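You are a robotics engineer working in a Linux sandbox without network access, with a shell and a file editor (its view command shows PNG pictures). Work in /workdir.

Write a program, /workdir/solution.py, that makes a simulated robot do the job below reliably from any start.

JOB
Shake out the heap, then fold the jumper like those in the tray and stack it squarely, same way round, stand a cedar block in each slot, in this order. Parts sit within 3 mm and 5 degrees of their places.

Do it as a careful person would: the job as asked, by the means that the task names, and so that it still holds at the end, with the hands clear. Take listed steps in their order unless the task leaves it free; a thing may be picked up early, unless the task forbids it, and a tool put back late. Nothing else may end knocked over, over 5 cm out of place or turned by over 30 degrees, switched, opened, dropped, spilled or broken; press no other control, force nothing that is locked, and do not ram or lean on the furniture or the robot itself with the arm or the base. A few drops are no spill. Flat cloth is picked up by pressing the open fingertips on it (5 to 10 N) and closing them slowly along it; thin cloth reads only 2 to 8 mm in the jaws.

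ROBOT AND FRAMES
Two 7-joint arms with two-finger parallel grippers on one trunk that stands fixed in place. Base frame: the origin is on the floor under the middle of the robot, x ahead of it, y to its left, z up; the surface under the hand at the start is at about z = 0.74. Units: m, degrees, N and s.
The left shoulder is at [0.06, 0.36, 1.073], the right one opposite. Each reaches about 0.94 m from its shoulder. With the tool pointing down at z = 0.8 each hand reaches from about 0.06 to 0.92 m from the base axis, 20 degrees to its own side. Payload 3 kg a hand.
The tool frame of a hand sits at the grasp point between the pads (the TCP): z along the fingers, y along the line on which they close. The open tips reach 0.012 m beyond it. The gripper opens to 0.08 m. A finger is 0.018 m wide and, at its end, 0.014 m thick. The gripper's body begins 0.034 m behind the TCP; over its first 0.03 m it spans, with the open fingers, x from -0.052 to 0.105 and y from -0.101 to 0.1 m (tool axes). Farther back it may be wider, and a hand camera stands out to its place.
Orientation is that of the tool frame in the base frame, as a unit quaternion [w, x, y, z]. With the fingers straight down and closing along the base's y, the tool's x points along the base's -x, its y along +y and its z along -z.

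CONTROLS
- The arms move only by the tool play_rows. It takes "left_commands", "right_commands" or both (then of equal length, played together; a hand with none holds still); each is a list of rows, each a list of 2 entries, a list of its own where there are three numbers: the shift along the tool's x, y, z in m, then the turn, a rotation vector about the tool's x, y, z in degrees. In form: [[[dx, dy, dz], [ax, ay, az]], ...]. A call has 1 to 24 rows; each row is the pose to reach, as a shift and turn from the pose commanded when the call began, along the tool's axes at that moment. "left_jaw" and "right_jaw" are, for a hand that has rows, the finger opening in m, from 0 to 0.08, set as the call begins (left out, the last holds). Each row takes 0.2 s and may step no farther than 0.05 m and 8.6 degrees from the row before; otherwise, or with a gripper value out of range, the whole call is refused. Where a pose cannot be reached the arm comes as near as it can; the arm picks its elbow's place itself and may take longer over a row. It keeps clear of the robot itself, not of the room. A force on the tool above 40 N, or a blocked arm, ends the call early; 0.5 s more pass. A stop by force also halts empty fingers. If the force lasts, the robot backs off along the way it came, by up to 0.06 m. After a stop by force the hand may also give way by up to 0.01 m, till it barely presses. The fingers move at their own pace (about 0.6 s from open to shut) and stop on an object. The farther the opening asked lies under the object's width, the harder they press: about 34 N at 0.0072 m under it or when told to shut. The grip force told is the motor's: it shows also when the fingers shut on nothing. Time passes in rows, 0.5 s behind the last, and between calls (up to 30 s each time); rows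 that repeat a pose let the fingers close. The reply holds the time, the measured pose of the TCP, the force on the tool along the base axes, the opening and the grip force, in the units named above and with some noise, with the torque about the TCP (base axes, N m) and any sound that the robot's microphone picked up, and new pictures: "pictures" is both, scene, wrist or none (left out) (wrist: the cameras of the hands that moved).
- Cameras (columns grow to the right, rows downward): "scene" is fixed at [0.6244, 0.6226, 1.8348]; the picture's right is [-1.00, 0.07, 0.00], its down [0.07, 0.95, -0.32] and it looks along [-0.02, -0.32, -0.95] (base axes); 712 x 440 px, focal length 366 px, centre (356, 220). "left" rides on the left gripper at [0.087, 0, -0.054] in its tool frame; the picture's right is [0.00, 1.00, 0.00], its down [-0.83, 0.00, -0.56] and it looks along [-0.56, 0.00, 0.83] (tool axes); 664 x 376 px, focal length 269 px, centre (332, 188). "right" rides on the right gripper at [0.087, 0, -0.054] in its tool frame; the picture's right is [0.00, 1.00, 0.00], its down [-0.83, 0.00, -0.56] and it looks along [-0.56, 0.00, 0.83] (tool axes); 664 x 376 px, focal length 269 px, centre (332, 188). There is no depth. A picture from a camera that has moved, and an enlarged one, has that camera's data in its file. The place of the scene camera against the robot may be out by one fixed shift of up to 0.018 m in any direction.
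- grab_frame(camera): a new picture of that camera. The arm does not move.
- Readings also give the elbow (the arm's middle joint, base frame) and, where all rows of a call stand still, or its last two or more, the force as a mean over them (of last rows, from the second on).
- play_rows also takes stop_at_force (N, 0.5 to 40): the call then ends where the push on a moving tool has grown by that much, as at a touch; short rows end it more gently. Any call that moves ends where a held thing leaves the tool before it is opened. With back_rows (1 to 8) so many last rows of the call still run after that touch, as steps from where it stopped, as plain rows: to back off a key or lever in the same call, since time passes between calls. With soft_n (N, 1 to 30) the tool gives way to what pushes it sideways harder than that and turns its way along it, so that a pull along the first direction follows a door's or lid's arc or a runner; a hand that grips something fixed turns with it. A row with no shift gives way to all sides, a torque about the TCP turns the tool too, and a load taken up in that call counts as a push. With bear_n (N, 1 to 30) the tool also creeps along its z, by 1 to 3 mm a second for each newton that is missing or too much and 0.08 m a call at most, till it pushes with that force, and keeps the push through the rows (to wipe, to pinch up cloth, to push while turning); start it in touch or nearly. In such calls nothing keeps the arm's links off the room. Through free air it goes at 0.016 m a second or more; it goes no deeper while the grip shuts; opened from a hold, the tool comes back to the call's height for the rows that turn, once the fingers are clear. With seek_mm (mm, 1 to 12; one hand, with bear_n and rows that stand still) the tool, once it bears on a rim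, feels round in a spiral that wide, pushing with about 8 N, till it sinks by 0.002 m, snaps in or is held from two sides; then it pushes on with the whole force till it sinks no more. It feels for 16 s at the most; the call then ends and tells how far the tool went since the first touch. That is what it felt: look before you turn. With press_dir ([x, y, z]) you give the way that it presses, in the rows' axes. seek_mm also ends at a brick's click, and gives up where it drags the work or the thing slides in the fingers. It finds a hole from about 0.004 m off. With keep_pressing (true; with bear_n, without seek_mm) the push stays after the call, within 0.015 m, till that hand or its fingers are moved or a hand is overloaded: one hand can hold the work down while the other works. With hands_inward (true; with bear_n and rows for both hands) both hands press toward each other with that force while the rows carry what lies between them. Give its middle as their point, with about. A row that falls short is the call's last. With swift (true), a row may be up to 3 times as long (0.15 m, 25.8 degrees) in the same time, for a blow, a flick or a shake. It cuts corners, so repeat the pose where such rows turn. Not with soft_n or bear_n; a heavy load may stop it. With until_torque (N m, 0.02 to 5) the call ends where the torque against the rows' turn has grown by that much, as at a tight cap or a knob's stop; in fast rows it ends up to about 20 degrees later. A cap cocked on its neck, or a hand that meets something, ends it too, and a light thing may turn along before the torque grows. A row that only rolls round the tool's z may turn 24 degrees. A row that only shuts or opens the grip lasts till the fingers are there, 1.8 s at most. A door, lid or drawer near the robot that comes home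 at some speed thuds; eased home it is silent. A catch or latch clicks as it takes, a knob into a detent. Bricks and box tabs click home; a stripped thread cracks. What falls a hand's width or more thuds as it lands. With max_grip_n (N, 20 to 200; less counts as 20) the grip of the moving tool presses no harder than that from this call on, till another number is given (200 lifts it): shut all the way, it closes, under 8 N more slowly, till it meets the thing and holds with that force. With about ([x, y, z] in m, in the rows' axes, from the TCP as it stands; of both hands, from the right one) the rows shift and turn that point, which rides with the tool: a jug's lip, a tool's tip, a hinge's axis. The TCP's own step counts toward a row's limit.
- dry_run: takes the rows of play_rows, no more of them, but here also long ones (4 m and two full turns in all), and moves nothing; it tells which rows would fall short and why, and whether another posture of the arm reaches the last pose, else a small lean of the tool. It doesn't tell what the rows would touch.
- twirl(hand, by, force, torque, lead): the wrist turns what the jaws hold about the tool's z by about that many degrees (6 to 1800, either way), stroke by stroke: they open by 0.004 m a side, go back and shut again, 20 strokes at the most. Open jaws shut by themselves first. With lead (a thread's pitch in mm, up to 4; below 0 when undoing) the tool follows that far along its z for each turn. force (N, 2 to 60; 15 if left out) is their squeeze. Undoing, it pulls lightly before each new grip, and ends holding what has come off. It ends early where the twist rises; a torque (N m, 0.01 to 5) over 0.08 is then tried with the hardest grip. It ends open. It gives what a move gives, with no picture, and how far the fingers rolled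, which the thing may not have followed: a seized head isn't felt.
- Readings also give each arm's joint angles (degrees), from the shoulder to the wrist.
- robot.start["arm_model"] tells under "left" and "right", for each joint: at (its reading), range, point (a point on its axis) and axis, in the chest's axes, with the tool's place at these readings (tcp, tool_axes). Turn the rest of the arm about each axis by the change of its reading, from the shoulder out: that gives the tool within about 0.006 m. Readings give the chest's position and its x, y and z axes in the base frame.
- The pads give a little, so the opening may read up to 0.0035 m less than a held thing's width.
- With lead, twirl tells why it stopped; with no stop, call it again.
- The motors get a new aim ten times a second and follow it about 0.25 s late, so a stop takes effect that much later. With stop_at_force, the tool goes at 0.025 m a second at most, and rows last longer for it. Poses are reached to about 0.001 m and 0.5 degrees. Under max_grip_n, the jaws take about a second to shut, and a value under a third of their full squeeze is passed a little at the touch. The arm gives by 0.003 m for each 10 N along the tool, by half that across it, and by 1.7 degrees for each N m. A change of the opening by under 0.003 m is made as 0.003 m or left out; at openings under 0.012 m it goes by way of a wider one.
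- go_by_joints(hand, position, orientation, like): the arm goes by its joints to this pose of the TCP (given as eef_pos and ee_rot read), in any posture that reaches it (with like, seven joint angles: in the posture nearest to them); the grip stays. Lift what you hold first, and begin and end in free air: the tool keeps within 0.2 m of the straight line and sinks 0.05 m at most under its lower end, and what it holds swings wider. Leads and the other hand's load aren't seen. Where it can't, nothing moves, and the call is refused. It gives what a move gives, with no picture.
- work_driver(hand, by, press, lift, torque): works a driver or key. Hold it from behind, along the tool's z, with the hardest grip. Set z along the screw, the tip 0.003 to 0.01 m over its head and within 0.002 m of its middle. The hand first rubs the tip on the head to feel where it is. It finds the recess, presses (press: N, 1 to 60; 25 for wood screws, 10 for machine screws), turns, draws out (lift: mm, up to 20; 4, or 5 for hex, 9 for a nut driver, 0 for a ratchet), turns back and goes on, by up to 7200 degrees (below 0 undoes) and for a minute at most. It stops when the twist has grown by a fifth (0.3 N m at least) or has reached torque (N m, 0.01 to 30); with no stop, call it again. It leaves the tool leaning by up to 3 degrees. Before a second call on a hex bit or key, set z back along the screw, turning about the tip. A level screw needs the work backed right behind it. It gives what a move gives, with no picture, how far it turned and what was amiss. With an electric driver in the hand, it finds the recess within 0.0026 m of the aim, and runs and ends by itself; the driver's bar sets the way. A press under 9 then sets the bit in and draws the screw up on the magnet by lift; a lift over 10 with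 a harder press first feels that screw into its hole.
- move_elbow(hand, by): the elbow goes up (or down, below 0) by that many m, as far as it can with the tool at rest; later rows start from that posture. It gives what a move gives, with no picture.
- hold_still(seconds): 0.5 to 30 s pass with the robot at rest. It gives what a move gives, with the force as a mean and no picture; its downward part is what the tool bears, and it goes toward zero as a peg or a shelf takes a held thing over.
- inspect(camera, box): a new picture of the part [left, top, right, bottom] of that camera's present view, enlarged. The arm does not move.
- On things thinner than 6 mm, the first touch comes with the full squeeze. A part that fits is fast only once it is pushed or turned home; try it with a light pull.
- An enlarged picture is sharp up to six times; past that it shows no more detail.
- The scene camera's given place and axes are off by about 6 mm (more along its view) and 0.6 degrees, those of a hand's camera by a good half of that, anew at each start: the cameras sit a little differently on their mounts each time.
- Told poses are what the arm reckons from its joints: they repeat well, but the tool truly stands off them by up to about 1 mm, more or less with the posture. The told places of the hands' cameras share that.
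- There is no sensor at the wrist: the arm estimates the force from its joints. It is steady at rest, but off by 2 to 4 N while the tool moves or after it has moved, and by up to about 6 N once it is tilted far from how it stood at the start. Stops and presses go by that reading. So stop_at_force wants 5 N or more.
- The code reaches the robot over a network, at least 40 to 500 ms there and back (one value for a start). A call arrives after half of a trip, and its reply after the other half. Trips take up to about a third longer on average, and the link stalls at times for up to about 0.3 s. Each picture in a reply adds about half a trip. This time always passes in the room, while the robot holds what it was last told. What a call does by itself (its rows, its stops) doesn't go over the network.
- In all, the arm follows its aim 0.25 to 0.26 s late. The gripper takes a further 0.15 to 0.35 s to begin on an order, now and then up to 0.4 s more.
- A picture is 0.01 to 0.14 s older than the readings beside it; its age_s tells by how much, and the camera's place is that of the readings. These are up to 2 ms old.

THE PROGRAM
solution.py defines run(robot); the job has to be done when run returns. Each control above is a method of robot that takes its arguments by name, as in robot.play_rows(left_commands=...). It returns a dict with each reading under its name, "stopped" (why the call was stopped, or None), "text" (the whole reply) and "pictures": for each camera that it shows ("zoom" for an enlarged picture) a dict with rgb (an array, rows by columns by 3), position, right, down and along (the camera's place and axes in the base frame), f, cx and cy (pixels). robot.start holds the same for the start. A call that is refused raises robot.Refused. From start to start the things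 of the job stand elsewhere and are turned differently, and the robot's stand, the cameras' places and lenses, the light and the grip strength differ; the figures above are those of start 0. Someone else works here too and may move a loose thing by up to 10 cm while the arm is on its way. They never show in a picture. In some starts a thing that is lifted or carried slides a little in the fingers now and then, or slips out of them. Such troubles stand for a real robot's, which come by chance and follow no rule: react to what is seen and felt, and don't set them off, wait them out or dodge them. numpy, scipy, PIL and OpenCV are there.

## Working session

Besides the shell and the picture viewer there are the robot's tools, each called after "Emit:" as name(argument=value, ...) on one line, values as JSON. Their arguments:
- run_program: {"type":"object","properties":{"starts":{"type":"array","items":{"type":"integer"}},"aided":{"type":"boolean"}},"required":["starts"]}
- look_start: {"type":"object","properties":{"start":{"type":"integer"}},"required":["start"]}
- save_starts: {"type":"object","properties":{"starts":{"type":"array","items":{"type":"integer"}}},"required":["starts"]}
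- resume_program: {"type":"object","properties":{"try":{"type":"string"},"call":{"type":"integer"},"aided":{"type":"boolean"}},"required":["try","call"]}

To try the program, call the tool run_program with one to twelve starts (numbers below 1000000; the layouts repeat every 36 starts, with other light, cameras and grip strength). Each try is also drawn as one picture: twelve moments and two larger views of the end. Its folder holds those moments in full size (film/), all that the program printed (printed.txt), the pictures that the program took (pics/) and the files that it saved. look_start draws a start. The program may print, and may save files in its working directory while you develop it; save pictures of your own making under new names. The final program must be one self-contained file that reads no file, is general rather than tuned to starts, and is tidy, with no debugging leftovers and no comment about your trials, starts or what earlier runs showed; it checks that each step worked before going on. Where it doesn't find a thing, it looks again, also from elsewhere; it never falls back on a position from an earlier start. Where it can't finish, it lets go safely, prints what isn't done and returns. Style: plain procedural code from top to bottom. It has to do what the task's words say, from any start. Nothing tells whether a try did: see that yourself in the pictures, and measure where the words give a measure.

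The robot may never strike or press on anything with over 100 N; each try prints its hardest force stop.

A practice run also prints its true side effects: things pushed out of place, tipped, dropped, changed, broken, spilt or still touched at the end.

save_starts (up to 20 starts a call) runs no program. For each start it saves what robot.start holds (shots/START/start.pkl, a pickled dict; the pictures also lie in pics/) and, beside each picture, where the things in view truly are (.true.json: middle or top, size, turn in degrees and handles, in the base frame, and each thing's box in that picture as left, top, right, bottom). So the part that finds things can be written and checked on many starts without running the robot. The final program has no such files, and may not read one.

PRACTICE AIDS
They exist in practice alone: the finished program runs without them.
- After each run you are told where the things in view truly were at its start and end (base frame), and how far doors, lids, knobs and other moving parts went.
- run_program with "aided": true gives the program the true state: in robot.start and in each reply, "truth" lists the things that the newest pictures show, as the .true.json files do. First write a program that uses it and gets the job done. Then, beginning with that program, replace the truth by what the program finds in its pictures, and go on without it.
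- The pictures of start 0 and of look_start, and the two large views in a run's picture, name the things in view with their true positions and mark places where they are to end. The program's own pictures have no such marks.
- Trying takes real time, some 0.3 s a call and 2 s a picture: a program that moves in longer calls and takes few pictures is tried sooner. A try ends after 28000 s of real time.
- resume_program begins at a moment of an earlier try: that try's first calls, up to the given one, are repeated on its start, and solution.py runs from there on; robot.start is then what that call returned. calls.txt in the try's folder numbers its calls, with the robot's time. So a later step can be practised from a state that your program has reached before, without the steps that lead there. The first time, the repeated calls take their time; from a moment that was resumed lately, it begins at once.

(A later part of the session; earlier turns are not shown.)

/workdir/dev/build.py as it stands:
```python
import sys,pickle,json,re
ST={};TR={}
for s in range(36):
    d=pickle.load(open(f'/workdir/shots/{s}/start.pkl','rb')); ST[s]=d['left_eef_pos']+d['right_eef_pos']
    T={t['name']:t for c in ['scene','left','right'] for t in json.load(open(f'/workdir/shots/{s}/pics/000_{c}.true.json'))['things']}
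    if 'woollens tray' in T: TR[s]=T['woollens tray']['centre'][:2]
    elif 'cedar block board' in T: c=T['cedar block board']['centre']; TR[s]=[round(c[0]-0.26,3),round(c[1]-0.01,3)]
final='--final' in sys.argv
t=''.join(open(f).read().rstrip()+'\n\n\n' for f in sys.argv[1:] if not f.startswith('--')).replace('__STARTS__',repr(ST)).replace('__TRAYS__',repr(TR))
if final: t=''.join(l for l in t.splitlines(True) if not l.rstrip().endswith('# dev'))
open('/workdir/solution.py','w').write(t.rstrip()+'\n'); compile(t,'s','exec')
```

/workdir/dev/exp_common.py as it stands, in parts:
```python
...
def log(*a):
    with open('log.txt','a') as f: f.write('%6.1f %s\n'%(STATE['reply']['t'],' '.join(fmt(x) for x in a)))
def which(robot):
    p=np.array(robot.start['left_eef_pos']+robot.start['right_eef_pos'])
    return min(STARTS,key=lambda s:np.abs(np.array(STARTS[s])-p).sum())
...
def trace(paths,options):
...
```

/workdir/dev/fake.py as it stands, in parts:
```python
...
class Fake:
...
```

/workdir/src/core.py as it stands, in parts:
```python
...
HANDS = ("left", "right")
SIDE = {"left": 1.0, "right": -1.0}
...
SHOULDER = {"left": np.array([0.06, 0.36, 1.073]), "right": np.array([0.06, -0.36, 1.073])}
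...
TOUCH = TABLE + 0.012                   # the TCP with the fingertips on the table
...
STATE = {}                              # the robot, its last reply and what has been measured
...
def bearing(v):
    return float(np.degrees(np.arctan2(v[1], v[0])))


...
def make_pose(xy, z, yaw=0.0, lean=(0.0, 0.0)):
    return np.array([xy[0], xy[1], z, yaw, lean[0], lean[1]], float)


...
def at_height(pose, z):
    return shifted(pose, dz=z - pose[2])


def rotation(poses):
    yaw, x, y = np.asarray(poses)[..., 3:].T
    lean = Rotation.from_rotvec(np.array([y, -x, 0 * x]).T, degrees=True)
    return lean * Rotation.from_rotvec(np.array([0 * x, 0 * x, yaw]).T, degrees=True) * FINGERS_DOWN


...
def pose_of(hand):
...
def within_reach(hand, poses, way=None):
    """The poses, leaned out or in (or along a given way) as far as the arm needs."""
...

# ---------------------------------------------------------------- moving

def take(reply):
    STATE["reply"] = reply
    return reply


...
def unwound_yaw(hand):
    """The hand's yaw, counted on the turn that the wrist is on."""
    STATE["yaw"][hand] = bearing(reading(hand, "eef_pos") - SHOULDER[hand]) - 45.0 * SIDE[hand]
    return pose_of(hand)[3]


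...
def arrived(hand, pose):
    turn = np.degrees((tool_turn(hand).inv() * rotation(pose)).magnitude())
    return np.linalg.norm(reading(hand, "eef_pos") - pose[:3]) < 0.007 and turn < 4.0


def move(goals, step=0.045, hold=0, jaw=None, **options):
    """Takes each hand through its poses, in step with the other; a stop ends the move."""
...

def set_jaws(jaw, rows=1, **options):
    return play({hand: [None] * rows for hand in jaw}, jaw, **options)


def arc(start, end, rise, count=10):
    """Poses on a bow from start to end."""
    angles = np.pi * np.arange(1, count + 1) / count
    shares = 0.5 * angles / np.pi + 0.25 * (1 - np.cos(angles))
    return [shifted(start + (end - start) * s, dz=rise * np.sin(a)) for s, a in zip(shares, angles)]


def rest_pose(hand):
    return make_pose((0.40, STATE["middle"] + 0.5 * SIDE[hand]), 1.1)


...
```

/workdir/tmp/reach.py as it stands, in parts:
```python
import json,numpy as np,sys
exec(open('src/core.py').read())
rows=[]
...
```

```bash
cd /workdir; grep -H -E "STOP|SHORT" runs/008_*/trace.txt | cut -c1-420; cat runs/008_*/log.txt | grep trouble; for s in 2 15; do echo == $s; sed -E 's/move<run<[a-z_<>]* //; s/F\[[^]]*\] w[0-9.]* //g; s/\{.*\}//' runs/008_start$s/trace.txt | head -16 | cut -c1-200; done
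```

```text
runs/008_start12/trace.txt: 12   44.2 move<run<<module> n18 {} | l [0.518, -0.156, 1.051, -90, 0, -20] F[-0.9, 0.7, 0.6] w0.0298 q[164, -65, -91, 97, -61, 66, -11] | r [0.501, -0.341, 1.05, 90, 0, 20] F[-1.4, 0.1, -2.5] w0.0304 q[2, -16, -6, 140, 21, 59, -106]  SHORT ['left hand out of reach, approached as far as the arm can: row 17 (row 17: joint 1 at its end (1 is at the shoulder); short by 0.046 m and 0.0 degrees)
runs/008_start12/trace.txt: 13   45.9 move<run<<module> n3 {} | l [0.518, -0.157, 1.05, -90, 0, -20] F[-0.2, 0.9, 1.2] w0.0298 q[164, -65, -91, 97, -61, 66, -11] | r [0.494, -0.354, 1.05, 90, 0, 20] F[-1.6, -1.9, -0.8] w0.0304 q[1, -17, -7, 141, 21, 60, -107]  SHORT ['left hand out of reach, approached as far as the arm can: row 1 (row 1: joint 1 at its end (1 is at the shoulder); short by 0.029 m and 0.0 degrees)']
runs/008_start12/trace.txt: 14   47.6 move<run<<module> n3 {} | l [0.516, -0.158, 1.051, -90, 0, -20] F[0.7, 1.0, 0.2] w0.0298 q[164, -64, -91, 97, -61, 66, -11] | r [0.49, -0.363, 1.05, 90, 0, 20] F[-0.3, -1.6, -4.3] w0.0304 q[0, -18, -8, 141, 20, 60, -108]  SHORT ['left hand out of reach, approached as far as the arm can: row 1 (row 1: joint 1 at its end (1 is at the shoulder); short by 0.03 m and 0.0 degrees)']
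runs/008_start12/trace.txt: 15   48.5 move<run<<module> n2 {} | l [0.516, -0.158, 1.051, -90, 0, -20] F[0.7, 1.2, -0.1] w0.0298 q[164, -64, -91, 97, -61, 66, -11] | r [0.487, -0.372, 1.05, 90, 0, 20] F[-1.7, -2.3, -3.1] w0.0304 q[0, -18, -8, 142, 20, 60, -108]  SHORT ['left hand out of reach, approached as far as the arm can: row 1 (row 1: joint 1 at its end (1 is at the shoulder); short by 0.045 m and 0.0 degrees)']
runs/008_start12/trace.txt: 20   67.7 move<run<<module> n18 {} | l [0.544, -0.096, 1.05, -90, 0, -5] F[0.7, 0.0, 0.5] w0.0298 q[164, -63, -90, 92, -62, 84, -14] | r [0.536, -0.26, 1.051, 90, 0, 5] F[-1.4, -0.4, -2.8] w0.0304 q[-10, -10, 20, 133, 10, 57, -86]  SHORT ['left hand out of reach, approached as far as the arm can: row 15 (row 15: joint 1 at its end (1 is at the shoulder); short by 0.026 m and 0.0 degrees)']
runs/008_start12/trace.txt: 21   69.4 move<run<<module> n4 {} | l [0.544, -0.097, 1.05, -90, 0, -5] F[1.3, 1.4, 0.5] w0.0298 q[164, -62, -90, 92, -61, 84, -15] | r [0.522, -0.29, 1.05, 90, 0, 5] F[-2.1, -1.9, -4.6] w0.0304 q[-12, -13, 18, 136, 11, 57, -90]  SHORT ['left hand out of reach, approached as far as the arm can: row 1 (row 1: joint 1 at its end (1 is at the shoulder); short by 0.038 m and 0.0 degrees)']
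runs/008_start12/trace.txt: 22   70.3 move<run<<module> n4 {} | l [0.544, -0.097, 1.05, -90, 0, -5] F[0.3, 1.0, 0.0] w0.0298 q[164, -62, -90, 92, -61, 84, -15] | r [0.512, -0.313, 1.051, 90, 0, 5] F[-0.2, -2.1, -1.5] w0.0304 q[-12, -15, 16, 138, 11, 57, -93]  SHORT ['left hand out of reach, approached as far as the arm can: row 1 (row 1: joint 1 at its end (1 is at the shoulder); short by 0.04 m and 0.0 degrees)']
runs/008_start12/trace.txt: 23   71.3 move<run<<module> n4 {} | l [0.545, -0.097, 1.05, -89, 0, -5] F[-0.2, 1.2, -1.2] w0.0298 q[164, -62, -90, 92, -61, 84, -14] | r [0.505, -0.33, 1.05, 90, 0, 5] F[-0.6, -1.1, -2.4] w0.0304 q[-13, -17, 14, 139, 11, 57, -95]  SHORT ['left hand out of reach, approached as far as the arm can: row 1 (row 1: joint 1 at its end (1 is at the shoulder); short by 0.039 m and 0.0 degrees)']
runs/008_start13/trace.txt: 19   67.0 move<run<<module> n17 {} | l [0.652, -0.033, 1.051, -90, 0, -5] F[0.8, -1.0, 0.0] w0.0300 q[164, -65, -93, 78, -63, 88, -29] | r [0.64, -0.218, 1.049, 90, 0, 5] F[0.1, -0.1, -0.1] w0.0302 q[-11, 10, 25, 111, 1, 59, -77]  SHORT ['left hand out of reach, approached as far as the arm can: row 12 (row 12: joint 1 at its end (1 is at the shoulder); short by 0.045 m and 0.0 degrees)']
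runs/008_start13/trace.txt: 20   68.2 move<run<<module> n6 {} | l [0.652, -0.034, 1.051, -90, 0, -5] F[-0.8, -0.8, 0.4] w0.0300 q[164, -67, -92, 78, -64, 89, -29] | r [0.63, -0.253, 1.05, 90, 0, 5] F[-0.2, 0.0, 0.3] w0.0302 q[-14, 7, 24, 114, 3, 59, -82]  SHORT ['left hand out of reach, approached as far as the arm can: row 1 (row 1: joint 1 at its end (1 is at the shoulder); short by 0.043 m and 0.0 degrees)']
runs/008_start13/trace.txt: 21   70.0 move<run<<module> n6 {} | l [0.652, -0.034, 1.05, -90, 0, -5] F[0.2, 0.0, -0.5] w0.0300 q[164, -67, -91, 78, -65, 89, -28] | r [0.622, -0.282, 1.049, 90, 0, 5] F[0.1, -0.9, 0.1] w0.0302 q[-15, 5, 22, 117, 4, 58, -85]  SHORT ['left hand out of reach, approached as far as the arm can: row 1 (row 1: joint 1 at its end (1 is at the shoulder); short by 0.044 m and 0.0 degrees)']
runs/008_start13/trace.txt: 22   71.3 move<run<<module> n6 {} | l [0.652, -0.034, 1.051, -90, 0, -5] F[0.2, 1.2, -0.5] w0.0300 q[164, -67, -91, 78, -65, 89, -28] | r [0.615, -0.307, 1.05, 90, 0, 5] F[-0.4, -0.1, -0.2] w0.0302 q[-17, 3, 21, 119, 5, 58, -88]  SHORT ['left hand out of reach, approached as far as the arm can: row 1 (row 1: joint 1 at its end (1 is at the shoulder); short by 0.045 m and 0.0 degrees)']
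runs/008_start15/trace.txt: 12   41.5 move<run<<module> n18 {} | l [0.494, -0.164, 1.049, -90, 0, -20] F[-2.3, -0.6, -0.7] w0.0295 q[164, -62, -92, 100, -59, 64, -9] | r [0.481, -0.33, 1.051, 90, 0, 20] F[0.2, 0.1, 0.9] w0.0305 q[-7, -20, 4, 143, 25, 60, -107]  SHORT ['left hand out of reach, approached as far as the arm can: row 18 (row 18: joint 1 at its end (1 is at the shoulder); short by 0.028 m and 0.0 degrees)
runs/008_start15/trace.txt: 13   42.3 move<run<<module> n1 {} | l [0.494, -0.164, 1.049, -90, 0, -20] F[-1.7, -0.4, -0.7] w0.0295 q[164, -62, -92, 100, -59, 63, -9] | r [0.483, -0.33, 1.05, 90, 0, 20] F[-0.1, 0.4, 0.7] w0.0305 q[-7, -19, 4, 143, 25, 60, -107]  SHORT ['left hand out of reach, approached as far as the arm can: row 1 (row 1: joint 1 at its end (1 is at the shoulder); short by 0.028 m and 0.0 degrees)']
runs/008_start15/trace.txt: 14   43.1 move<run<<module> n1 {} | l [0.494, -0.164, 1.049, -90, 0, -20] F[-1.7, -0.3, -0.6] w0.0295 q[164, -62, -92, 100, -59, 63, -9] | r [0.482, -0.33, 1.05, 90, 0, 20] F[-0.8, 0.8, 1.0] w0.0305 q[-7, -19, 4, 143, 24, 60, -106]  SHORT ['left hand out of reach, approached as far as the arm can: row 1 (row 1: joint 1 at its end (1 is at the shoulder); short by 0.029 m and 0.0 degrees)']
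runs/008_start15/trace.txt: 15   43.9 move<run<<module> n1 {} | l [0.494, -0.164, 1.049, -90, 0, -20] F[-1.3, 0.3, -0.3] w0.0295 q[164, -62, -92, 100, -59, 63, -9] | r [0.482, -0.33, 1.05, 90, 0, 20] F[0.5, 1.2, 1.0] w0.0305 q[-7, -19, 4, 143, 25, 60, -107]  SHORT ['left hand out of reach, approached as far as the arm can: row 1 (row 1: joint 1 at its end (1 is at the shoulder); short by 0.029 m and 0.0 degrees)']
runs/008_start15/trace.txt: 20   63.8 move<run<<module> n18 {} | l [0.516, -0.108, 1.05, -90, 0, -5] F[-1.4, 2.1, -2.0] w0.0295 q[164, -61, -90, 95, -60, 83, -12] | r [0.498, -0.29, 1.05, 90, 0, 5] F[0.5, 0.0, 0.7] w0.0305 q[-23, -19, 29, 140, 17, 58, -94]  SHORT ['left hand out of reach, approached as far as the arm can: row 17 (row 17: joint 1 at its end (1 is at the shoulder); short by 0.046 m and 0.0 degrees)']
runs/008_start15/trace.txt: 21   65.4 move<run<<module> n2 {} | l [0.516, -0.108, 1.05, -90, 0, -5] F[-1.8, 2.3, -1.8] w0.0295 q[164, -61, -90, 95, -60, 83, -12] | r [0.49, -0.311, 1.05, 90, 0, 5] F[-0.3, 1.4, 0.8] w0.0305 q[-23, -21, 27, 142, 17, 58, -97]  SHORT ['left hand out of reach, approached as far as the arm can: row 1 (row 1: joint 1 at its end (1 is at the shoulder); short by 0.044 m and 0.0 degrees)']
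runs/008_start15/trace.txt: 22   66.3 move<run<<module> n2 {} | l [0.516, -0.108, 1.05, -90, 0, -5] F[-1.9, 2.7, -2.2] w0.0295 q[164, -61, -90, 95, -60, 83, -12] | r [0.485, -0.32, 1.05, 90, 0, 5] F[-0.3, 1.7, 0.6] w0.0305 q[-24, -22, 26, 143, 17, 58, -98]  SHORT ['left hand out of reach, approached as far as the arm can: row 1 (row 1: joint 1 at its end (1 is at the shoulder); short by 0.044 m and 0.0 degrees)']
runs/008_start15/trace.txt: 23   67.2 move<run<<module> n2 {} | l [0.516, -0.108, 1.05, -90, 0, -5] F[-1.9, 2.6, -2.2] w0.0295 q[164, -61, -90, 95, -60, 83, -12] | r [0.484, -0.326, 1.05, 90, 0, 5] F[0.2, 1.2, 0.6] w0.0305 q[-24, -22, 26, 143, 16, 58, -99]  SHORT ['left hand out of reach, approached as far as the arm can: row 1 (row 1: joint 1 at its end (1 is at the shoulder); short by 0.044 m and 0.0 degrees)']
runs/008_start2/trace.txt: 20   65.7 move<run<<module> n7 {} | l [0.414, -0.39, 0.933, -90, 4, -13] F[-0.1, 0.8, -0.2] w0.0305 q[52, 58, 22, 55, -19, 56, -19] | r [0.405, -0.531, 0.923, 90, 0, 5] F[0.1, -0.2, 0.2] w0.0302 q[-14, -12, -14, 156, 3, 38, -120]  SHORT ['left hand out of reach, approached as far as the arm can: row 4 (row 4: the arm would meet the other arm; short by 0.012 m and 1.0 degrees)']
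runs/008_start2/trace.txt: 21   66.5 move<run<<module> n3 {} | l [0.413, -0.39, 0.932, -90, 4, -13] F[-0.3, 0.1, -0.1] w0.0305 q[52, 58, 22, 56, -19, 56, -19] | r [0.377, -0.53, 0.896, 90, 0, 5] F[0.3, -0.5, -0.6] w0.0302 q[-15, -12, -15, 162, 3, 32, -122]  SHORT ['left hand out of reach, approached as far as the arm can: row 1 (row 1: the arm would meet the other arm; short by 0.042 m and 3.0 degrees)']
runs/008_start2/trace.txt: 22   67.3 move<run<<module> n3 {} | l [0.403, -0.39, 0.921, -90, 3, -12] F[-1.2, 0.5, -1.1] w0.0305 q[53, 58, 22, 56, -19, 56, -18] | r [0.359, -0.53, 0.877, 90, 0, 5] F[0.7, -0.2, -0.5] w0.0302 q[-16, -10, -16, 165, 2, 28, -123]  SHORT ['left hand out of reach, approached as far as the arm can: row 1 (row 1: the arm would meet the other arm; short by 0.027 m and 2.0 degrees)']
runs/008_start2/trace.txt: 23   68.1 move<run<<module> n3 {} | l [0.399, -0.39, 0.918, -90, 3, -12] F[-0.7, 0.9, -0.9] w0.0305 q[53, 58, 21, 57, -19, 55, -18] | r [0.347, -0.531, 0.865, 90, 0, 5] F[-0.2, 0.0, -0.8] w0.0302 q[-16, -9, -17, 166, 3, 25, -125]  SHORT ['left hand out of reach, approached as far as the arm can: row 1 (row 1: the arm would meet the other arm; short by 0.034 m and 2.0 degrees)']
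runs/008_start34/trace.txt: 20   70.1 move<run<<module> n7 {} | l [0.358, -0.091, 0.877, -90, 0, -5] F[-0.6, -3.3, 1.2] w0.0295 q[164, -48, -107, 128, -61, 49, 5] | r [0.348, -0.23, 0.866, 90, -4, 3] F[0.0, -0.5, 1.6] w0.0301 q[-32, -22, 65, 166, 48, 35, -101]  SHORT ['left hand out of reach, approached as far as the arm can: row 6 (row 6: the arm would meet the other arm; short by 0.016 m and 0.0 degrees)']
runs/008_start34/trace.txt: 21   71.1 move<run<<module> n2 {} | l [0.357, -0.091, 0.876, -90, 0, -5] F[-0.1, -2.3, 1.0] w0.0295 q[164, -48, -107, 128, -61, 49, 6] | r [0.334, -0.231, 0.852, 90, -7, 2] F[1.2, -0.5, 1.4] w0.0301 q[-33, -20, 67, 167, 45, 35, -99]  SHORT ['left hand out of reach, approached as far as the arm can: row 1 (row 1: the arm would meet the other arm; short by 0.024 m and 0.0 degrees)']
runs/008_start34/trace.txt: 22   72.1 move<run<<module> n2 {} | l [0.355, -0.091, 0.874, -90, 0, -5] F[0.6, -0.9, 1.3] w0.0295 q[164, -49, -107, 128, -62, 50, 6] | r [0.329, -0.23, 0.847, 90, -8, 1] F[0.9, -0.6, 0.9] w0.0301 q[-34, -19, 69, 167, 44, 34, -97]  SHORT ['left hand out of reach, approached as far as the arm can: row 1 (row 1: the arm would meet the other arm; short by 0.022 m and 0.0 degrees)']
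runs/008_start34/trace.txt: 23   73.0 move<run<<module> n2 {} | l [0.354, -0.091, 0.873, -90, 0, -5] F[0.9, -0.7, 0.9] w0.0295 q[164, -49, -107, 128, -63, 49, 6] | r [0.325, -0.23, 0.843, 90, -9, 1] F[1.7, -0.8, 1.5] w0.0301 q[-36, -18, 70, 167, 43, 34, -96]  SHORT ['left hand out of reach, approached as far as the arm can: row 1 (row 1: the arm would meet the other arm; short by 0.022 m and 0.0 degrees)']
runs/008_start4/trace.txt:  9   33.4 move<run<<module> n16 {} | l [0.415, 0.106, 0.808, -90, -1, -20] F[0.1, -0.7, -2.1] w0.0304 q[-12, 20, 46, 152, 35, 4, -94] | r [0.414, -0.046, 0.805, 90, 0, 19] F[1.6, -1.7, -0.8] w0.0301 q[36, 19, 10, 142, 64, 12, -109] STOP stopped in row 16 (left hand): the arm was blocked (arm near the other arm); the commanded pose is now the mea 
runs/008_start4/trace.txt: 20   68.7 move<run<<module> n7 {} | l [0.482, -0.34, 0.951, -90, 3, -10] F[-0.4, -2.4, -0.9] w0.0304 q[47, 56, 21, 56, -16, 61, -26] | r [0.457, -0.48, 0.925, 90, 0, 5] F[1.5, -1.1, 2.5] w0.0301 q[-11, -8, -6, 152, 6, 37, -113]  SHORT ['left hand out of reach, approached as far as the arm can: row 4 (row 4: the arm would meet the other arm; short by 0.035 m and 4.0 degrees)']
runs/008_start4/trace.txt: 21   69.7 move<run<<module> n4 {} | l [0.443, -0.339, 0.912, -90, 2, -9] F[-1.1, -1.2, -0.5] w0.0304 q[48, 54, 21, 64, -17, 56, -23] | r [0.414, -0.481, 0.882, 90, 0, 5] F[1.0, -1.7, 3.4] w0.0301 q[-12, -7, -8, 160, 8, 29, -117]  SHORT ['left hand out of reach, approached as far as the arm can: row 2 (row 2: the arm would meet the other arm; short by 0.023 m and 1.0 degrees)']
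runs/008_start4/trace.txt: 22   70.5 move<run<<module> n3 {} | l [0.435, -0.34, 0.903, -90, 2, -8] F[-0.5, -0.7, -0.7] w0.0304 q[48, 54, 20, 66, -17, 55, -22] | r [0.4, -0.48, 0.869, 90, 0, 5] F[0.4, -1.6, 0.1] w0.0301 q[-12, -6, -9, 162, 9, 26, -118]  SHORT ['left hand out of reach, approached as far as the arm can: row 1 (row 1: the arm would meet the other arm; short by 0.021 m and 1.0 degrees)']
runs/008_start4/trace.txt: 23   71.4 move<run<<module> n2 {} | l [0.431, -0.339, 0.899, -90, 2, -8] F[-1.5, -1.8, 0.0] w0.0304 q[48, 54, 20, 66, -17, 54, -21] | r [0.386, -0.48, 0.854, 90, 0, 5] F[1.8, -0.4, 2.1] w0.0301 q[-12, -5, -9, 164, 10, 22, -120]  SHORT ['left hand out of reach, approached as far as the arm can: row 1 (row 1: the arm would meet the other arm; short by 0.039 m and 2.0 degrees)']
  48.5 trouble an arm cannot follow its way
  71.3 trouble an arm cannot follow its way
  71.3 trouble an arm cannot follow its way
  43.9 trouble an arm cannot follow its way
  67.2 trouble an arm cannot follow its way
  68.1 trouble an arm cannot follow its way
  73.0 trouble an arm cannot follow its way
  71.4 trouble an arm cannot follow its way
== 2
  1    3.7 n12  | l [0.401, 0.5, 1.1, 0, 0, 0] q[1, -36, -20, 146, -12, 68, -11] | r [0.4, -0.5, 1.1, 0, 0, 0] q[-13, -34, -8, 147, -5, 67, -18]  
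  2    9.2 n16  | l [0.413, 0.075, 0.763, -90, 0, -12] q[15, 26, 22, 147, 14, 1, -69] | r [0.413, -0.075, 0.764, 90, 0, 12] q[32, 25, 10, 144, 48, 6, -96]  
  3   11.9 n10  | l [0.71, 0.075, 0.784, -90, 0, -12] q[10, 50, 14, 90, 1, 37, -72] | r [0.71, -0.075, 0.785, 90, 0, 12] q[27, 49, -6, 90, 25, 39, -86]  
  4   13.9 n6  | l [0.565, 0.075, 0.774, -90, 0, -12] q[11, 35, 17, 123, 5, 18, -71] | r [0.566, -0.074, 0.775, 90, 0, 12] q[31, 34, -2, 121, 32, 22, -89]  
  5   18.3 n18  | l [0.48, -0.385, 1.049, -90, 8, -26] q[48, 51, 21, 56, -12, 49, -26] | r [0.482, -0.534, 1.05, 90, 0, 12] q[11, -14, -36, 134, 4, 62, -116]  
  6   20.3 n7  | l [0.323, -0.385, 0.841, -90, 0, -12] q[57, 56, 18, 72, -15, 43, -14] | r [0.322, -0.536, 0.84, 90, 0, 12] q[8, -7, -46, 167, 11, 26, -137]  
  7   21.5 n3  | l [0.322, -0.355, 0.949, -90, 0, -12] q[53, 41, 21, 82, -12, 48, -15] | r [0.322, -0.566, 0.95, 90, 0, 12] q[-6, -28, -38, 160, -10, 50, -123]  
  8   26.1 n20  | l [0.399, 0.5, 1.103, 0, 0, 0] q[-4, -35, -16, 146, -10, 68, -14] | r [0.4, -0.499, 1.099, 0, 0, 0] q[-20, -34, -2, 147, -1, 67, -21]  
  9   31.3 n16  | l [0.414, 0.073, 0.76, -90, 0, -19] q[0, 32, 37, 147, 33, -4, -91] | r [0.413, -0.069, 0.766, 90, 0, 20] q[33, 25, 10, 140, 80, 10, -126]  
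 10   34.1 n10  | l [0.71, 0.07, 0.783, -90, 0, -20] q[5, 51, 19, 91, 8, 34, -80] | r [0.711, -0.07, 0.784, 90, 0, 20] q[26, 49, -5, 90, 37, 39, -96]  
 11   36.0 n6  | l [0.565, 0.07, 0.774, -90, 0, -20] q[2, 37, 25, 124, 16, 14, -83] | r [0.565, -0.069, 0.774, 90, 0, 20] q[30, 34, 0, 120, 50, 23, -106]  
 12   40.2 n18  | l [0.482, -0.391, 1.049, -90, 6, -29] q[46, 52, 23, 55, -10, 47, -28] | r [0.48, -0.53, 1.05, 90, 0, 20] q[10, -12, -37, 132, 12, 66, -122]  
 13   42.9 n7  | l [0.321, -0.389, 0.84, -90, 0, -20] q[55, 55, 19, 79, -14, 30, -15] | r [0.323, -0.529, 0.841, 90, 0, 20] q[7, -4, -45, 163, 22, 35, -148]  
 14   44.2 n3  | l [0.323, -0.36, 0.95, -90, 0, -20] q[50, 40, 23, 88, -11, 36, -17] | r [0.321, -0.56, 0.95, 90, 0, 20] q[-6, -25, -40, 158, -1, 56, -130]  
 15   49.6 n20  | l [0.4, 0.499, 1.103, 0, 0, 0] q[-10, -34, -11, 146, -7, 68, -16] | r [0.399, -0.5, 1.1, 0, 0, 0] q[-22, -34, 0, 147, 0, 67, -23]  
 16   54.1 n16  | l [0.412, 0.07, 0.765, -90, 0, -5] q[34, 24, 6, 145, 12, 8, -62] | r [0.414, -0.07, 0.765, 90, 0, 5] q[27, 24, 10, 145, -2, 8, -52]  
== 15
  1    3.8 n12  | l [0.401, 0.68, 1.1, 0, 0, 0] q[-13, -17, -28, 131, -9, 65, -36] | r [0.4, -0.32, 1.1, 0, 0, 0] q[5, -39, 2, 150, 1, 68, 6]  
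  2    8.3 n16  | l [0.413, 0.255, 0.765, -90, 0, -13] q[41, 19, -17, 152, 77, 17, -140] | r [0.411, 0.105, 0.764, 90, 0, 12] q[41, 36, 11, 124, 8, 12, -48]  
  3   11.8 n10  | l [0.71, 0.254, 0.784, -90, 0, -12] q[29, 46, -24, 99, 44, 44, -112] | r [0.71, 0.106, 0.785, 90, 0, 12] q[30, 67, 7, 57, 5, 50, -61]  
  4   14.3 n6  | l [0.564, 0.255, 0.774, -90, 0, -12] q[34, 30, -21, 130, 52, 28, -122] | r [0.564, 0.105, 0.773, 90, 0, 12] q[34, 46, 8, 99, 8, 27, -57]  
  5   19.3 n18  | l [0.485, -0.185, 1.05, -90, 0, -12] q[68, 22, -20, 95, 19, 55, -50] | r [0.482, -0.334, 1.05, 90, 0, 12] q[8, -20, -8, 144, 11, 57, -96]  
  6   22.1 n7  | l [0.322, -0.185, 0.84, -90, 0, -12] q[76, 28, -11, 122, 26, 22, -47] | r [0.322, -0.335, 0.84, 90, -16, 11] q[11, -9, -10, 170, 16, 36, -103]  
  7   23.3 n3  | l [0.323, -0.155, 0.95, -90, 0, -12] q[78, 10, -16, 128, 16, 32, -40] | r [0.322, -0.365, 0.949, 90, -11, 12] q[3, -36, -12, 170, 5, 57, -99]  
  8   27.7 n19  | l [0.397, 0.679, 1.102, 0, 0, 0] q[21, -30, -56, 130, -27, 70, -22] | r [0.4, -0.32, 1.101, 0, 0, 0] q[-14, -41, 18, 150, 12, 70, -4]  
  9   31.9 n16  | l [0.412, 0.251, 0.762, -90, 0, -20] q[133, -33, -140, 157, -44, 2, -57] | r [0.411, 0.109, 0.763, 90, 0, 20] q[31, 38, 21, 126, 13, 4, -57]  
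 10   34.9 n10  | l [0.711, 0.25, 0.786, -90, 0, -20] q[141, -60, -130, 100, -36, 40, -68] | r [0.71, 0.11, 0.784, 90, 0, 20] q[24, 66, 16, 63, 5, 42, -64]  
 11   36.9 n6  | l [0.565, 0.25, 0.774, -90, 0, -20] q[130, -48, -130, 131, -42, 23, -61] | r [0.565, 0.11, 0.774, 90, 0, 20] q[25, 47, 18, 102, 9, 20, -62]  
 12   41.5 n18  | l [0.494, -0.164, 1.049, -90, 0, -20] q[164, -62, -92, 100, -59, 64, -9] | r [0.481, -0.33, 1.051, 90, 0, 20] q[-7, -20, 4, 143, 25, 60, -107]  SHORT ['left hand out of reach, approa
 13   42.3 n1  | l [0.494, -0.164, 1.049, -90, 0, -20] q[164, -62, -92, 100, -59, 63, -9] | r [0.483, -0.33, 1.05, 90, 0, 20] q[-7, -19, 4, 143, 25, 60, -107]  SHORT ['left hand out of reach, approach
 14   43.1 n1  | l [0.494, -0.164, 1.049, -90, 0, -20] q[164, -62, -92, 100, -59, 63, -9] | r [0.482, -0.33, 1.05, 90, 0, 20] q[-7, -19, 4, 143, 24, 60, -106]  SHORT ['left hand out of reach, approach
 15   43.9 n1  | l [0.494, -0.164, 1.049, -90, 0, -20] q[164, -62, -92, 100, -59, 63, -9] | r [0.482, -0.33, 1.05, 90, 0, 20] q[-7, -19, 4, 143, 25, 60, -107]  SHORT ['left hand out of reach, approach
 16   49.1 n19  | l [0.399, 0.678, 1.102, 0, 0, 0] q[52, -73, -64, 125, -60, 100, 4] | r [0.4, -0.32, 1.1, 0, 0, 0] q[-23, -43, 26, 150, 18, 72, -10]  
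```

```bash
cd /workdir; python3 - <<'E'
s=open('src/core.py').read()
s=s.replace('''# ---------------------------------------------------------------- moving
''','''def tool_at(hand, angles):
    """The place and the axes of the tool at these joint angles."""
    model = STATE["robot"].start["arm_model"][hand]
    place, axes = np.array(model["tcp"]), np.array(model["tool_axes"]).T
    turns = np.array(model["axis"]) * (np.asarray(angles) - model["at"])[:, None]
    for point, turn in zip(model["point"][::-1], Rotation.from_rotvec(turns, degrees=True).as_matrix()[::-1]):
        place, axes = point + turn @ (place - point), turn @ axes
    return place + [0.0, 0.0, SHOULDER[hand][2]], axes


def easy_posture(hand, pose):
    """Joint angles for this pose with the elbow up and in one plane with the fingers."""
    facing = bearing(pose[:2] - SHOULDER[hand][:2])
    guess = np.array([-SIDE[hand] * facing, 20, 0, 110, 0, 45, SIDE[hand] * (pose[3] - facing)])
    wanted = rotation(pose).as_matrix()

    def misfit(angles):
        place, axes = tool_at(hand, angles)
        return np.r_[1000 * (place - pose[:3]), 100 * (axes - wanted).ravel(),
                     0.1 * angles[4], 0.05 * angles[2], 0.002 * (angles - guess)]

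    return least_squares(misfit, guess, method="lm", max_nfev=200).x


# ---------------------------------------------------------------- moving
''')
s=s.replace('''def set_jaws(''','''def travel(hand, pose):
    """Takes a hand through free air to this pose, and its arm into an easy posture."""
    pose = within_reach(hand, pose)
    try:
        take(STATE["robot"].go_by_joints(
            hand=hand, position=pose[:3].tolist(), orientation=np.roll(rotation(pose).as_quat(), 1).tolist(),
            like=easy_posture(hand, pose).tolist()))
        STATE["yaw"][hand] = unwound_yaw(hand)
        trace({hand: []}, {"goal": np.round(pose, 3).tolist(), "like": np.round(easy_posture(hand, pose)).astype(int).tolist()})  # dev
    except STATE["robot"].Refused as refusal:
        log("refused", hand, pose, refusal)  # dev
        pass
    if not arrived(hand, pose):
        move({hand: pose})


def set_jaws(''')
open('src/core.py','w').write(s)
E
cat > dev/exp5.py <<'E'
TRAY=__TRAYS__
def run(robot):
    STATE.update(robot=robot,reply=robot.start,yaw={'left':0.0,'right':0.0}); s=which(robot); t0=time.time()
    x0,y0=TRAY[s]; yc=float(np.clip(0,y0+0.44,y0+0.52)); STATE['middle']=yc; xa=max(0.52-0.4*max(yc-0.18,0),x0+0.02)
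    Z=TOUCH+0.012+(0.075 if y0+0.6<yc+0.12 else 0)
    def pair(x,z,w,lean,y=yc): return {h:make_pose((x,y+SIDE[h]*w),z,-90*SIDE[h],(0,-SIDE[h]*lean)) for h in HANDS}
    def seq(*L): return {h:[l[h] for l in L] for h in HANDS}
    for w,lean in ((0.075,12),(0.068,15),(0.068,10)):
        try:
            log('try',w,lean)
            move({h:at_height(pose_of(h),1.0) for h in HANDS},jaw={h:0.03 for h in HANDS})
            for h in HANDS: travel(h,rest_pose(h))
            for h in HANDS: travel(h,pair(xa-0.107,0.9,w+0.05,lean)[h])
            move(seq(pair(xa-0.107,Z+0.04,w,lean),pair(xa-0.107,Z,w,lean)))
            a=pair(xa-0.107,Z,w,lean); b=pair(xa+0.19,Z+0.02,w,lean)
            move({h:arc(a[h],b[h],0.12) for h in HANDS})
            move(seq(pair(xa+0.045,0.85,w,lean),pair(xa+0.045,Z+0.01,w,lean)))
            yt=max(y0,-0.46)
            move(seq(pair(xa+0.12,1.01,w,lean),pair(x0+0.06,1.01,w,lean,yt)))
            move(seq(pair(x0+0.05,0.98,w,lean,yt),pair(x0-0.11,0.84,w,lean,yt)))
            move(seq(pair(x0-0.11,0.95,w+0.03,lean,yt)))
        except Trouble as e: log('trouble',e)
E
python3 dev/build.py src/core.py dev/exp_common.py dev/exp5.py; cat >> dev/fake.py <<'E'
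    def go_by_joints(s,hand,position,orientation,like=None):
        r=copy.deepcopy(s.r); r[hand+'_eef_pos']=list(position); r[hand+'_ee_rot']=list(orientation); r[hand+'_joint angles']=list(like); r['t']+=3; r['text']=''; r['stopped']=None; s.r=r; return r
E
cd tmp; rm -f trace.txt log.txt; python3 - <<'E'
import sys,time; sys.path.insert(0,'../dev'); from fake import Fake
exec(open('../solution.py').read())
t=time.time(); run(Fake(2)); print(time.time()-t)
print(tool_at('left',[15,26,22,147,14,1,-69]),tool_at('right',[32,25,10,144,48,6,-96]))
t=time.time()
for h,p in (('left',[.413,.075,.763,-90,0,-12]),('left',[.4,.5,1.1,0,0,0]),('left',[.48,-.385,1.05,-90,8,-26]),('right',[.6,-.4,.8,180,0,0]),('right',[.45,-.4,1.3,0,-24,0]),('left',[.45,.1,1.55,0,40,-20])):
    q=easy_posture(h,np.array(p)); print(q.round(),tool_at(h,q)[0].round(3))
print(time.time()-t)
E
grep travel trace.txt | head -4 | cut -c1-200
```

```text
0.31681060791015625
(array([0.4173208 , 0.07315432, 0.7668466 ]), array([[-0.00999543,  0.99985354,  0.01406616],
       [ 0.97687429,  0.01276882, -0.21345243],
       [-0.21359945,  0.01160314, -0.97685422]])) (array([ 0.41540279, -0.08484059,  0.76046854]), array([[-0.01347065, -0.99990479, -0.0029993 ],
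       [-0.98041662,  0.01261862,  0.19652997],
       [-0.19647342,  0.00558795, -0.98049326]]))
[ 11.  27.  23. 148.   0.   1. -59.] [0.413 0.075 0.763]
[-22. -34.  -0. 147.   0.  67. -22.] [0.4 0.5 1.1]
[ 56.  49.   7.  57.   2.  48. -32.] [ 0.48  -0.385  1.05 ]
[  -4.   27.   -0.  128.   -0.   25. -184.] [ 0.6 -0.4  0.8]
[ -6. -11.   1.  94.  -2. 120.  -5.] [ 0.45 -0.4   1.3 ]
[ 26. -24.   6.  88.  -2.  71.  33.] [0.45 0.1  1.55]
0.025122642517089844
```

Emit:
run_program(starts=[2,4,13,15,34])

```text
start 2: the program ran to its end; ended at 87 s after 35 calls; force stops 0; side effects: none; picture: runs/009_start2/film.png
truly, at the start (base frame, m): blue jumper middle [0.747, 0.297, 0.766], its own corners (two of the hem, then the upper outer ends) [[0.776, 0.209, 0.742], [0.639, 0.366, 0.744], [0.723, 0.345, 0.744], [0.797, 0.319, 0.741]], the middle of its top edge [0.696, 0.261, 0.742], 19% lying open; cedar block middle [0.677, -0.438, 0.773], turned 142.0 degrees; cedar block middle [0.723, -0.419, 0.773], turned -92.0 degrees; cedar block middle [0.657, -0.485, 0.773], turned -92.0 degrees; cedar block middle [0.721, -0.487, 0.773], turned -92.0 degrees; folded jumper middle [0.406, -0.458, 0.786], turned -89.0 degrees; woollens tray middle [0.432, -0.46, 0.755], turned -90.0 degrees; folded jumper middle [0.403, -0.459, 0.761], turned -91.0 degrees; cedar block board middle [0.69, -0.452, 0.746], turned -92.0 degrees
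truly, at the end (base frame, m): blue jumper middle [0.747, 0.297, 0.766], its own corners (two of the hem, then the upper outer ends) [[0.776, 0.209, 0.742], [0.639, 0.366, 0.744], [0.723, 0.345, 0.744], [0.797, 0.319, 0.741]], the middle of its top edge [0.696, 0.261, 0.742], 19% lying open; cedar block middle [0.677, -0.438, 0.773], turned 142.0 degrees; cedar block middle [0.723, -0.419, 0.773], turned -92.0 degrees; cedar block middle [0.657, -0.485, 0.773], turned -92.0 degrees; cedar block middle [0.721, -0.487, 0.773], turned -92.0 degrees; folded jumper middle [0.406, -0.458, 0.786], turned -89.0 degrees; folded jumper middle [0.403, -0.459, 0.761], turned -91.0 degrees; woollens tray middle [0.432, -0.46, 0.755], turned -90.0 degrees; cedar block board middle [0.69, -0.452, 0.746], turned -92.0 degrees

start 4: the program ran to its end; ended at 93 s after 35 calls; force stops 0; side effects: none; picture: runs/009_start4/film.png
truly, at the start (base frame, m): blue jumper middle [0.776, 0.318, 0.766], its own corners (two of the hem, then the upper outer ends) [[0.793, 0.227, 0.742], [0.678, 0.401, 0.744], [0.759, 0.369, 0.744], [0.828, 0.333, 0.741]], the middle of its top edge [0.72, 0.289, 0.742], 18% lying open; cedar block middle [0.705, -0.368, 0.773], turned -81.0 degrees; cedar block middle [0.768, -0.359, 0.773], turned -81.0 degrees; cedar block middle [0.715, -0.436, 0.773], turned -81.0 degrees; cedar block middle [0.778, -0.426, 0.773], turned -81.0 degrees; folded jumper middle [0.456, -0.408, 0.786], turned -89.0 degrees; folded jumper middle [0.453, -0.409, 0.761], turned -91.0 degrees; woollens tray middle [0.482, -0.41, 0.755], turned -90.0 degrees; cedar block board middle [0.742, -0.397, 0.746], turned -81.0 degrees
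truly, at the end (base frame, m): blue jumper middle [0.776, 0.318, 0.766], its own corners (two of the hem, then the upper outer ends) [[0.793, 0.227, 0.742], [0.678, 0.401, 0.744], [0.759, 0.369, 0.744], [0.828, 0.333, 0.741]], the middle of its top edge [0.72, 0.289, 0.742], 18% lying open; cedar block middle [0.705, -0.368, 0.773], turned -81.0 degrees; cedar block middle [0.768, -0.359, 0.773], turned -81.0 degrees; cedar block middle [0.715, -0.436, 0.773], turned -81.0 degrees; cedar block middle [0.778, -0.426, 0.773], turned -81.0 degrees; folded jumper middle [0.456, -0.408, 0.786], turned -89.0 degrees; folded jumper middle [0.453, -0.409, 0.761], turned -91.0 degrees; woollens tray middle [0.482, -0.41, 0.755], turned -90.0 degrees; cedar block board middle [0.742, -0.397, 0.746], turned -81.0 degrees

start 13: the program ran to its end; ended at 96 s after 33 calls; force stops 0; side effects: none; picture: runs/009_start13/film.png
truly, at the start (base frame, m): blue jumper middle [0.782, 0.411, 0.766], its own corners (two of the hem, then the upper outer ends) [[0.764, 0.32, 0.742], [0.723, 0.525, 0.744], [0.786, 0.464, 0.744], [0.837, 0.405, 0.741]], the middle of its top edge [0.72, 0.405, 0.742], 19% lying open; cedar block middle [0.76, -0.316, 0.773], turned -90.0 degrees; cedar block middle [0.824, -0.316, 0.773], turned -90.0 degrees; cedar block middle [0.76, -0.384, 0.773], turned -90.0 degrees; cedar block middle [0.824, -0.384, 0.773], turned -90.0 degrees; folded jumper middle [0.506, -0.358, 0.786], turned -89.0 degrees; folded jumper middle [0.503, -0.359, 0.761], turned -91.0 degrees; woollens tray middle [0.532, -0.36, 0.755], turned -90.0 degrees; cedar block board middle [0.792, -0.35, 0.746], turned -90.0 degrees
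truly, at the end (base frame, m): blue jumper middle [0.782, 0.411, 0.766], its own corners (two of the hem, then the upper outer ends) [[0.764, 0.32, 0.742], [0.723, 0.525, 0.744], [0.786, 0.464, 0.744], [0.837, 0.405, 0.741]], the middle of its top edge [0.72, 0.405, 0.742], 19% lying open; cedar block middle [0.76, -0.316, 0.773], turned -90.0 degrees; cedar block middle [0.824, -0.316, 0.773], turned -90.0 degrees; cedar block middle [0.76, -0.384, 0.773], turned -90.0 degrees; cedar block middle [0.824, -0.384, 0.773], turned -90.0 degrees; folded jumper middle [0.506, -0.358, 0.786], turned -89.0 degrees; folded jumper middle [0.503, -0.359, 0.761], turned -91.0 degrees; woollens tray middle [0.532, -0.36, 0.755], turned -90.0 degrees; cedar block board middle [0.792, -0.35, 0.746], turned -90.0 degrees

start 15: the program ran to its end; ended at 88 s after 33 calls; force stops 0; side effects: none; picture: runs/009_start15/film.png
truly, at the start (base frame, m): blue jumper middle [0.781, 0.499, 0.766], its own corners (two of the hem, then the upper outer ends) [[0.804, 0.409, 0.742], [0.678, 0.576, 0.744], [0.761, 0.549, 0.744], [0.832, 0.517, 0.741]], the middle of its top edge [0.728, 0.467, 0.742], 18% lying open; cedar block middle [0.66, -0.216, 0.773], turned -90.0 degrees; cedar block middle [0.724, -0.216, 0.773], turned -90.0 degrees; cedar block middle [0.663, -0.275, 0.773], turned -117.0 degrees; cedar block middle [0.725, -0.268, 0.773], turned 22.0 degrees; cedar block board middle [0.692, -0.25, 0.746], turned -90.0 degrees; folded jumper middle [0.406, -0.258, 0.786], turned -89.0 degrees; woollens tray middle [0.432, -0.26, 0.755], turned -90.0 degrees; folded jumper middle [0.403, -0.259, 0.761], turned -91.0 degrees; towel middle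 [0.761, -0.612, 0.76], its own corners [[0.815, -0.698, 0.741], [0.81, -0.6, 0.741], [0.722, -0.545, 0.741], [0.694, -0.616, 0.741]], 17% lying open
truly, at the end (base frame, m): blue jumper middle [0.781, 0.499, 0.766], its own corners (two of the hem, then the upper outer ends) [[0.804, 0.409, 0.742], [0.678, 0.576, 0.744], [0.761, 0.549, 0.744], [0.832, 0.517, 0.741]], the middle of its top edge [0.728, 0.467, 0.742], 18% lying open; cedar block middle [0.66, -0.216, 0.773], turned -90.0 degrees; cedar block middle [0.724, -0.216, 0.773], turned -90.0 degrees; cedar block middle [0.663, -0.275, 0.773], turned -117.0 degrees; cedar block middle [0.725, -0.268, 0.773], turned 22.0 degrees; folded jumper middle [0.406, -0.258, 0.786], turned -89.0 degrees; folded jumper middle [0.403, -0.259, 0.761], turned -91.0 degrees; woollens tray middle [0.432, -0.26, 0.755], turned -90.0 degrees; cedar block board middle [0.692, -0.25, 0.746], turned -90.0 degrees

start 34: the program ran to its end; ended at 90 s after 33 calls; force stops 0; side effects: none; picture: runs/009_start34/film.png
truly, at the start (base frame, m): blue jumper middle [0.794, 0.602, 0.766], its own corners (two of the hem, then the upper outer ends) [[0.795, 0.509, 0.742], [0.713, 0.701, 0.744], [0.787, 0.655, 0.744], [0.848, 0.607, 0.741]], the middle of its top edge [0.735, 0.583, 0.742], 19% lying open; cedar block middle [0.66, -0.116, 0.773], turned -90.0 degrees; cedar block middle [0.724, -0.116, 0.773], turned -90.0 degrees; cedar block middle [0.682, -0.18, 0.773], turned -116.0 degrees; cedar block middle [0.724, -0.184, 0.773], turned -90.0 degrees; cedar block board middle [0.692, -0.15, 0.746], turned -90.0 degrees; woollens tray middle [0.432, -0.16, 0.755], turned -90.0 degrees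; folded jumper middle [0.406, -0.158, 0.786], turned -89.0 degrees; folded jumper middle [0.403, -0.159, 0.761], turned -91.0 degrees; towel middle [0.761, -0.512, 0.76], its own corners [[0.815, -0.598, 0.741], [0.81, -0.5, 0.741], [0.722, -0.445, 0.741], [0.694, -0.516, 0.741]], 17% lying open
truly, at the end (base frame, m): blue jumper middle [0.794, 0.602, 0.766], its own corners (two of the hem, then the upper outer ends) [[0.795, 0.509, 0.742], [0.713, 0.701, 0.744], [0.787, 0.655, 0.744], [0.848, 0.607, 0.741]], the middle of its top edge [0.735, 0.583, 0.742], 19% lying open; cedar block middle [0.66, -0.116, 0.773], turned -90.0 degrees; cedar block middle [0.724, -0.116, 0.773], turned -90.0 degrees; cedar block middle [0.682, -0.18, 0.773], turned -116.0 degrees; cedar block middle [0.724, -0.184, 0.773], turned -90.0 degrees; folded jumper middle [0.406, -0.158, 0.786], turned -89.0 degrees; folded jumper middle [0.403, -0.159, 0.761], turned -91.0 degrees; woollens tray middle [0.432, -0.16, 0.755], turned -90.0 degrees; cedar block board middle [0.692, -0.15, 0.746], turned -90.0 degrees
```

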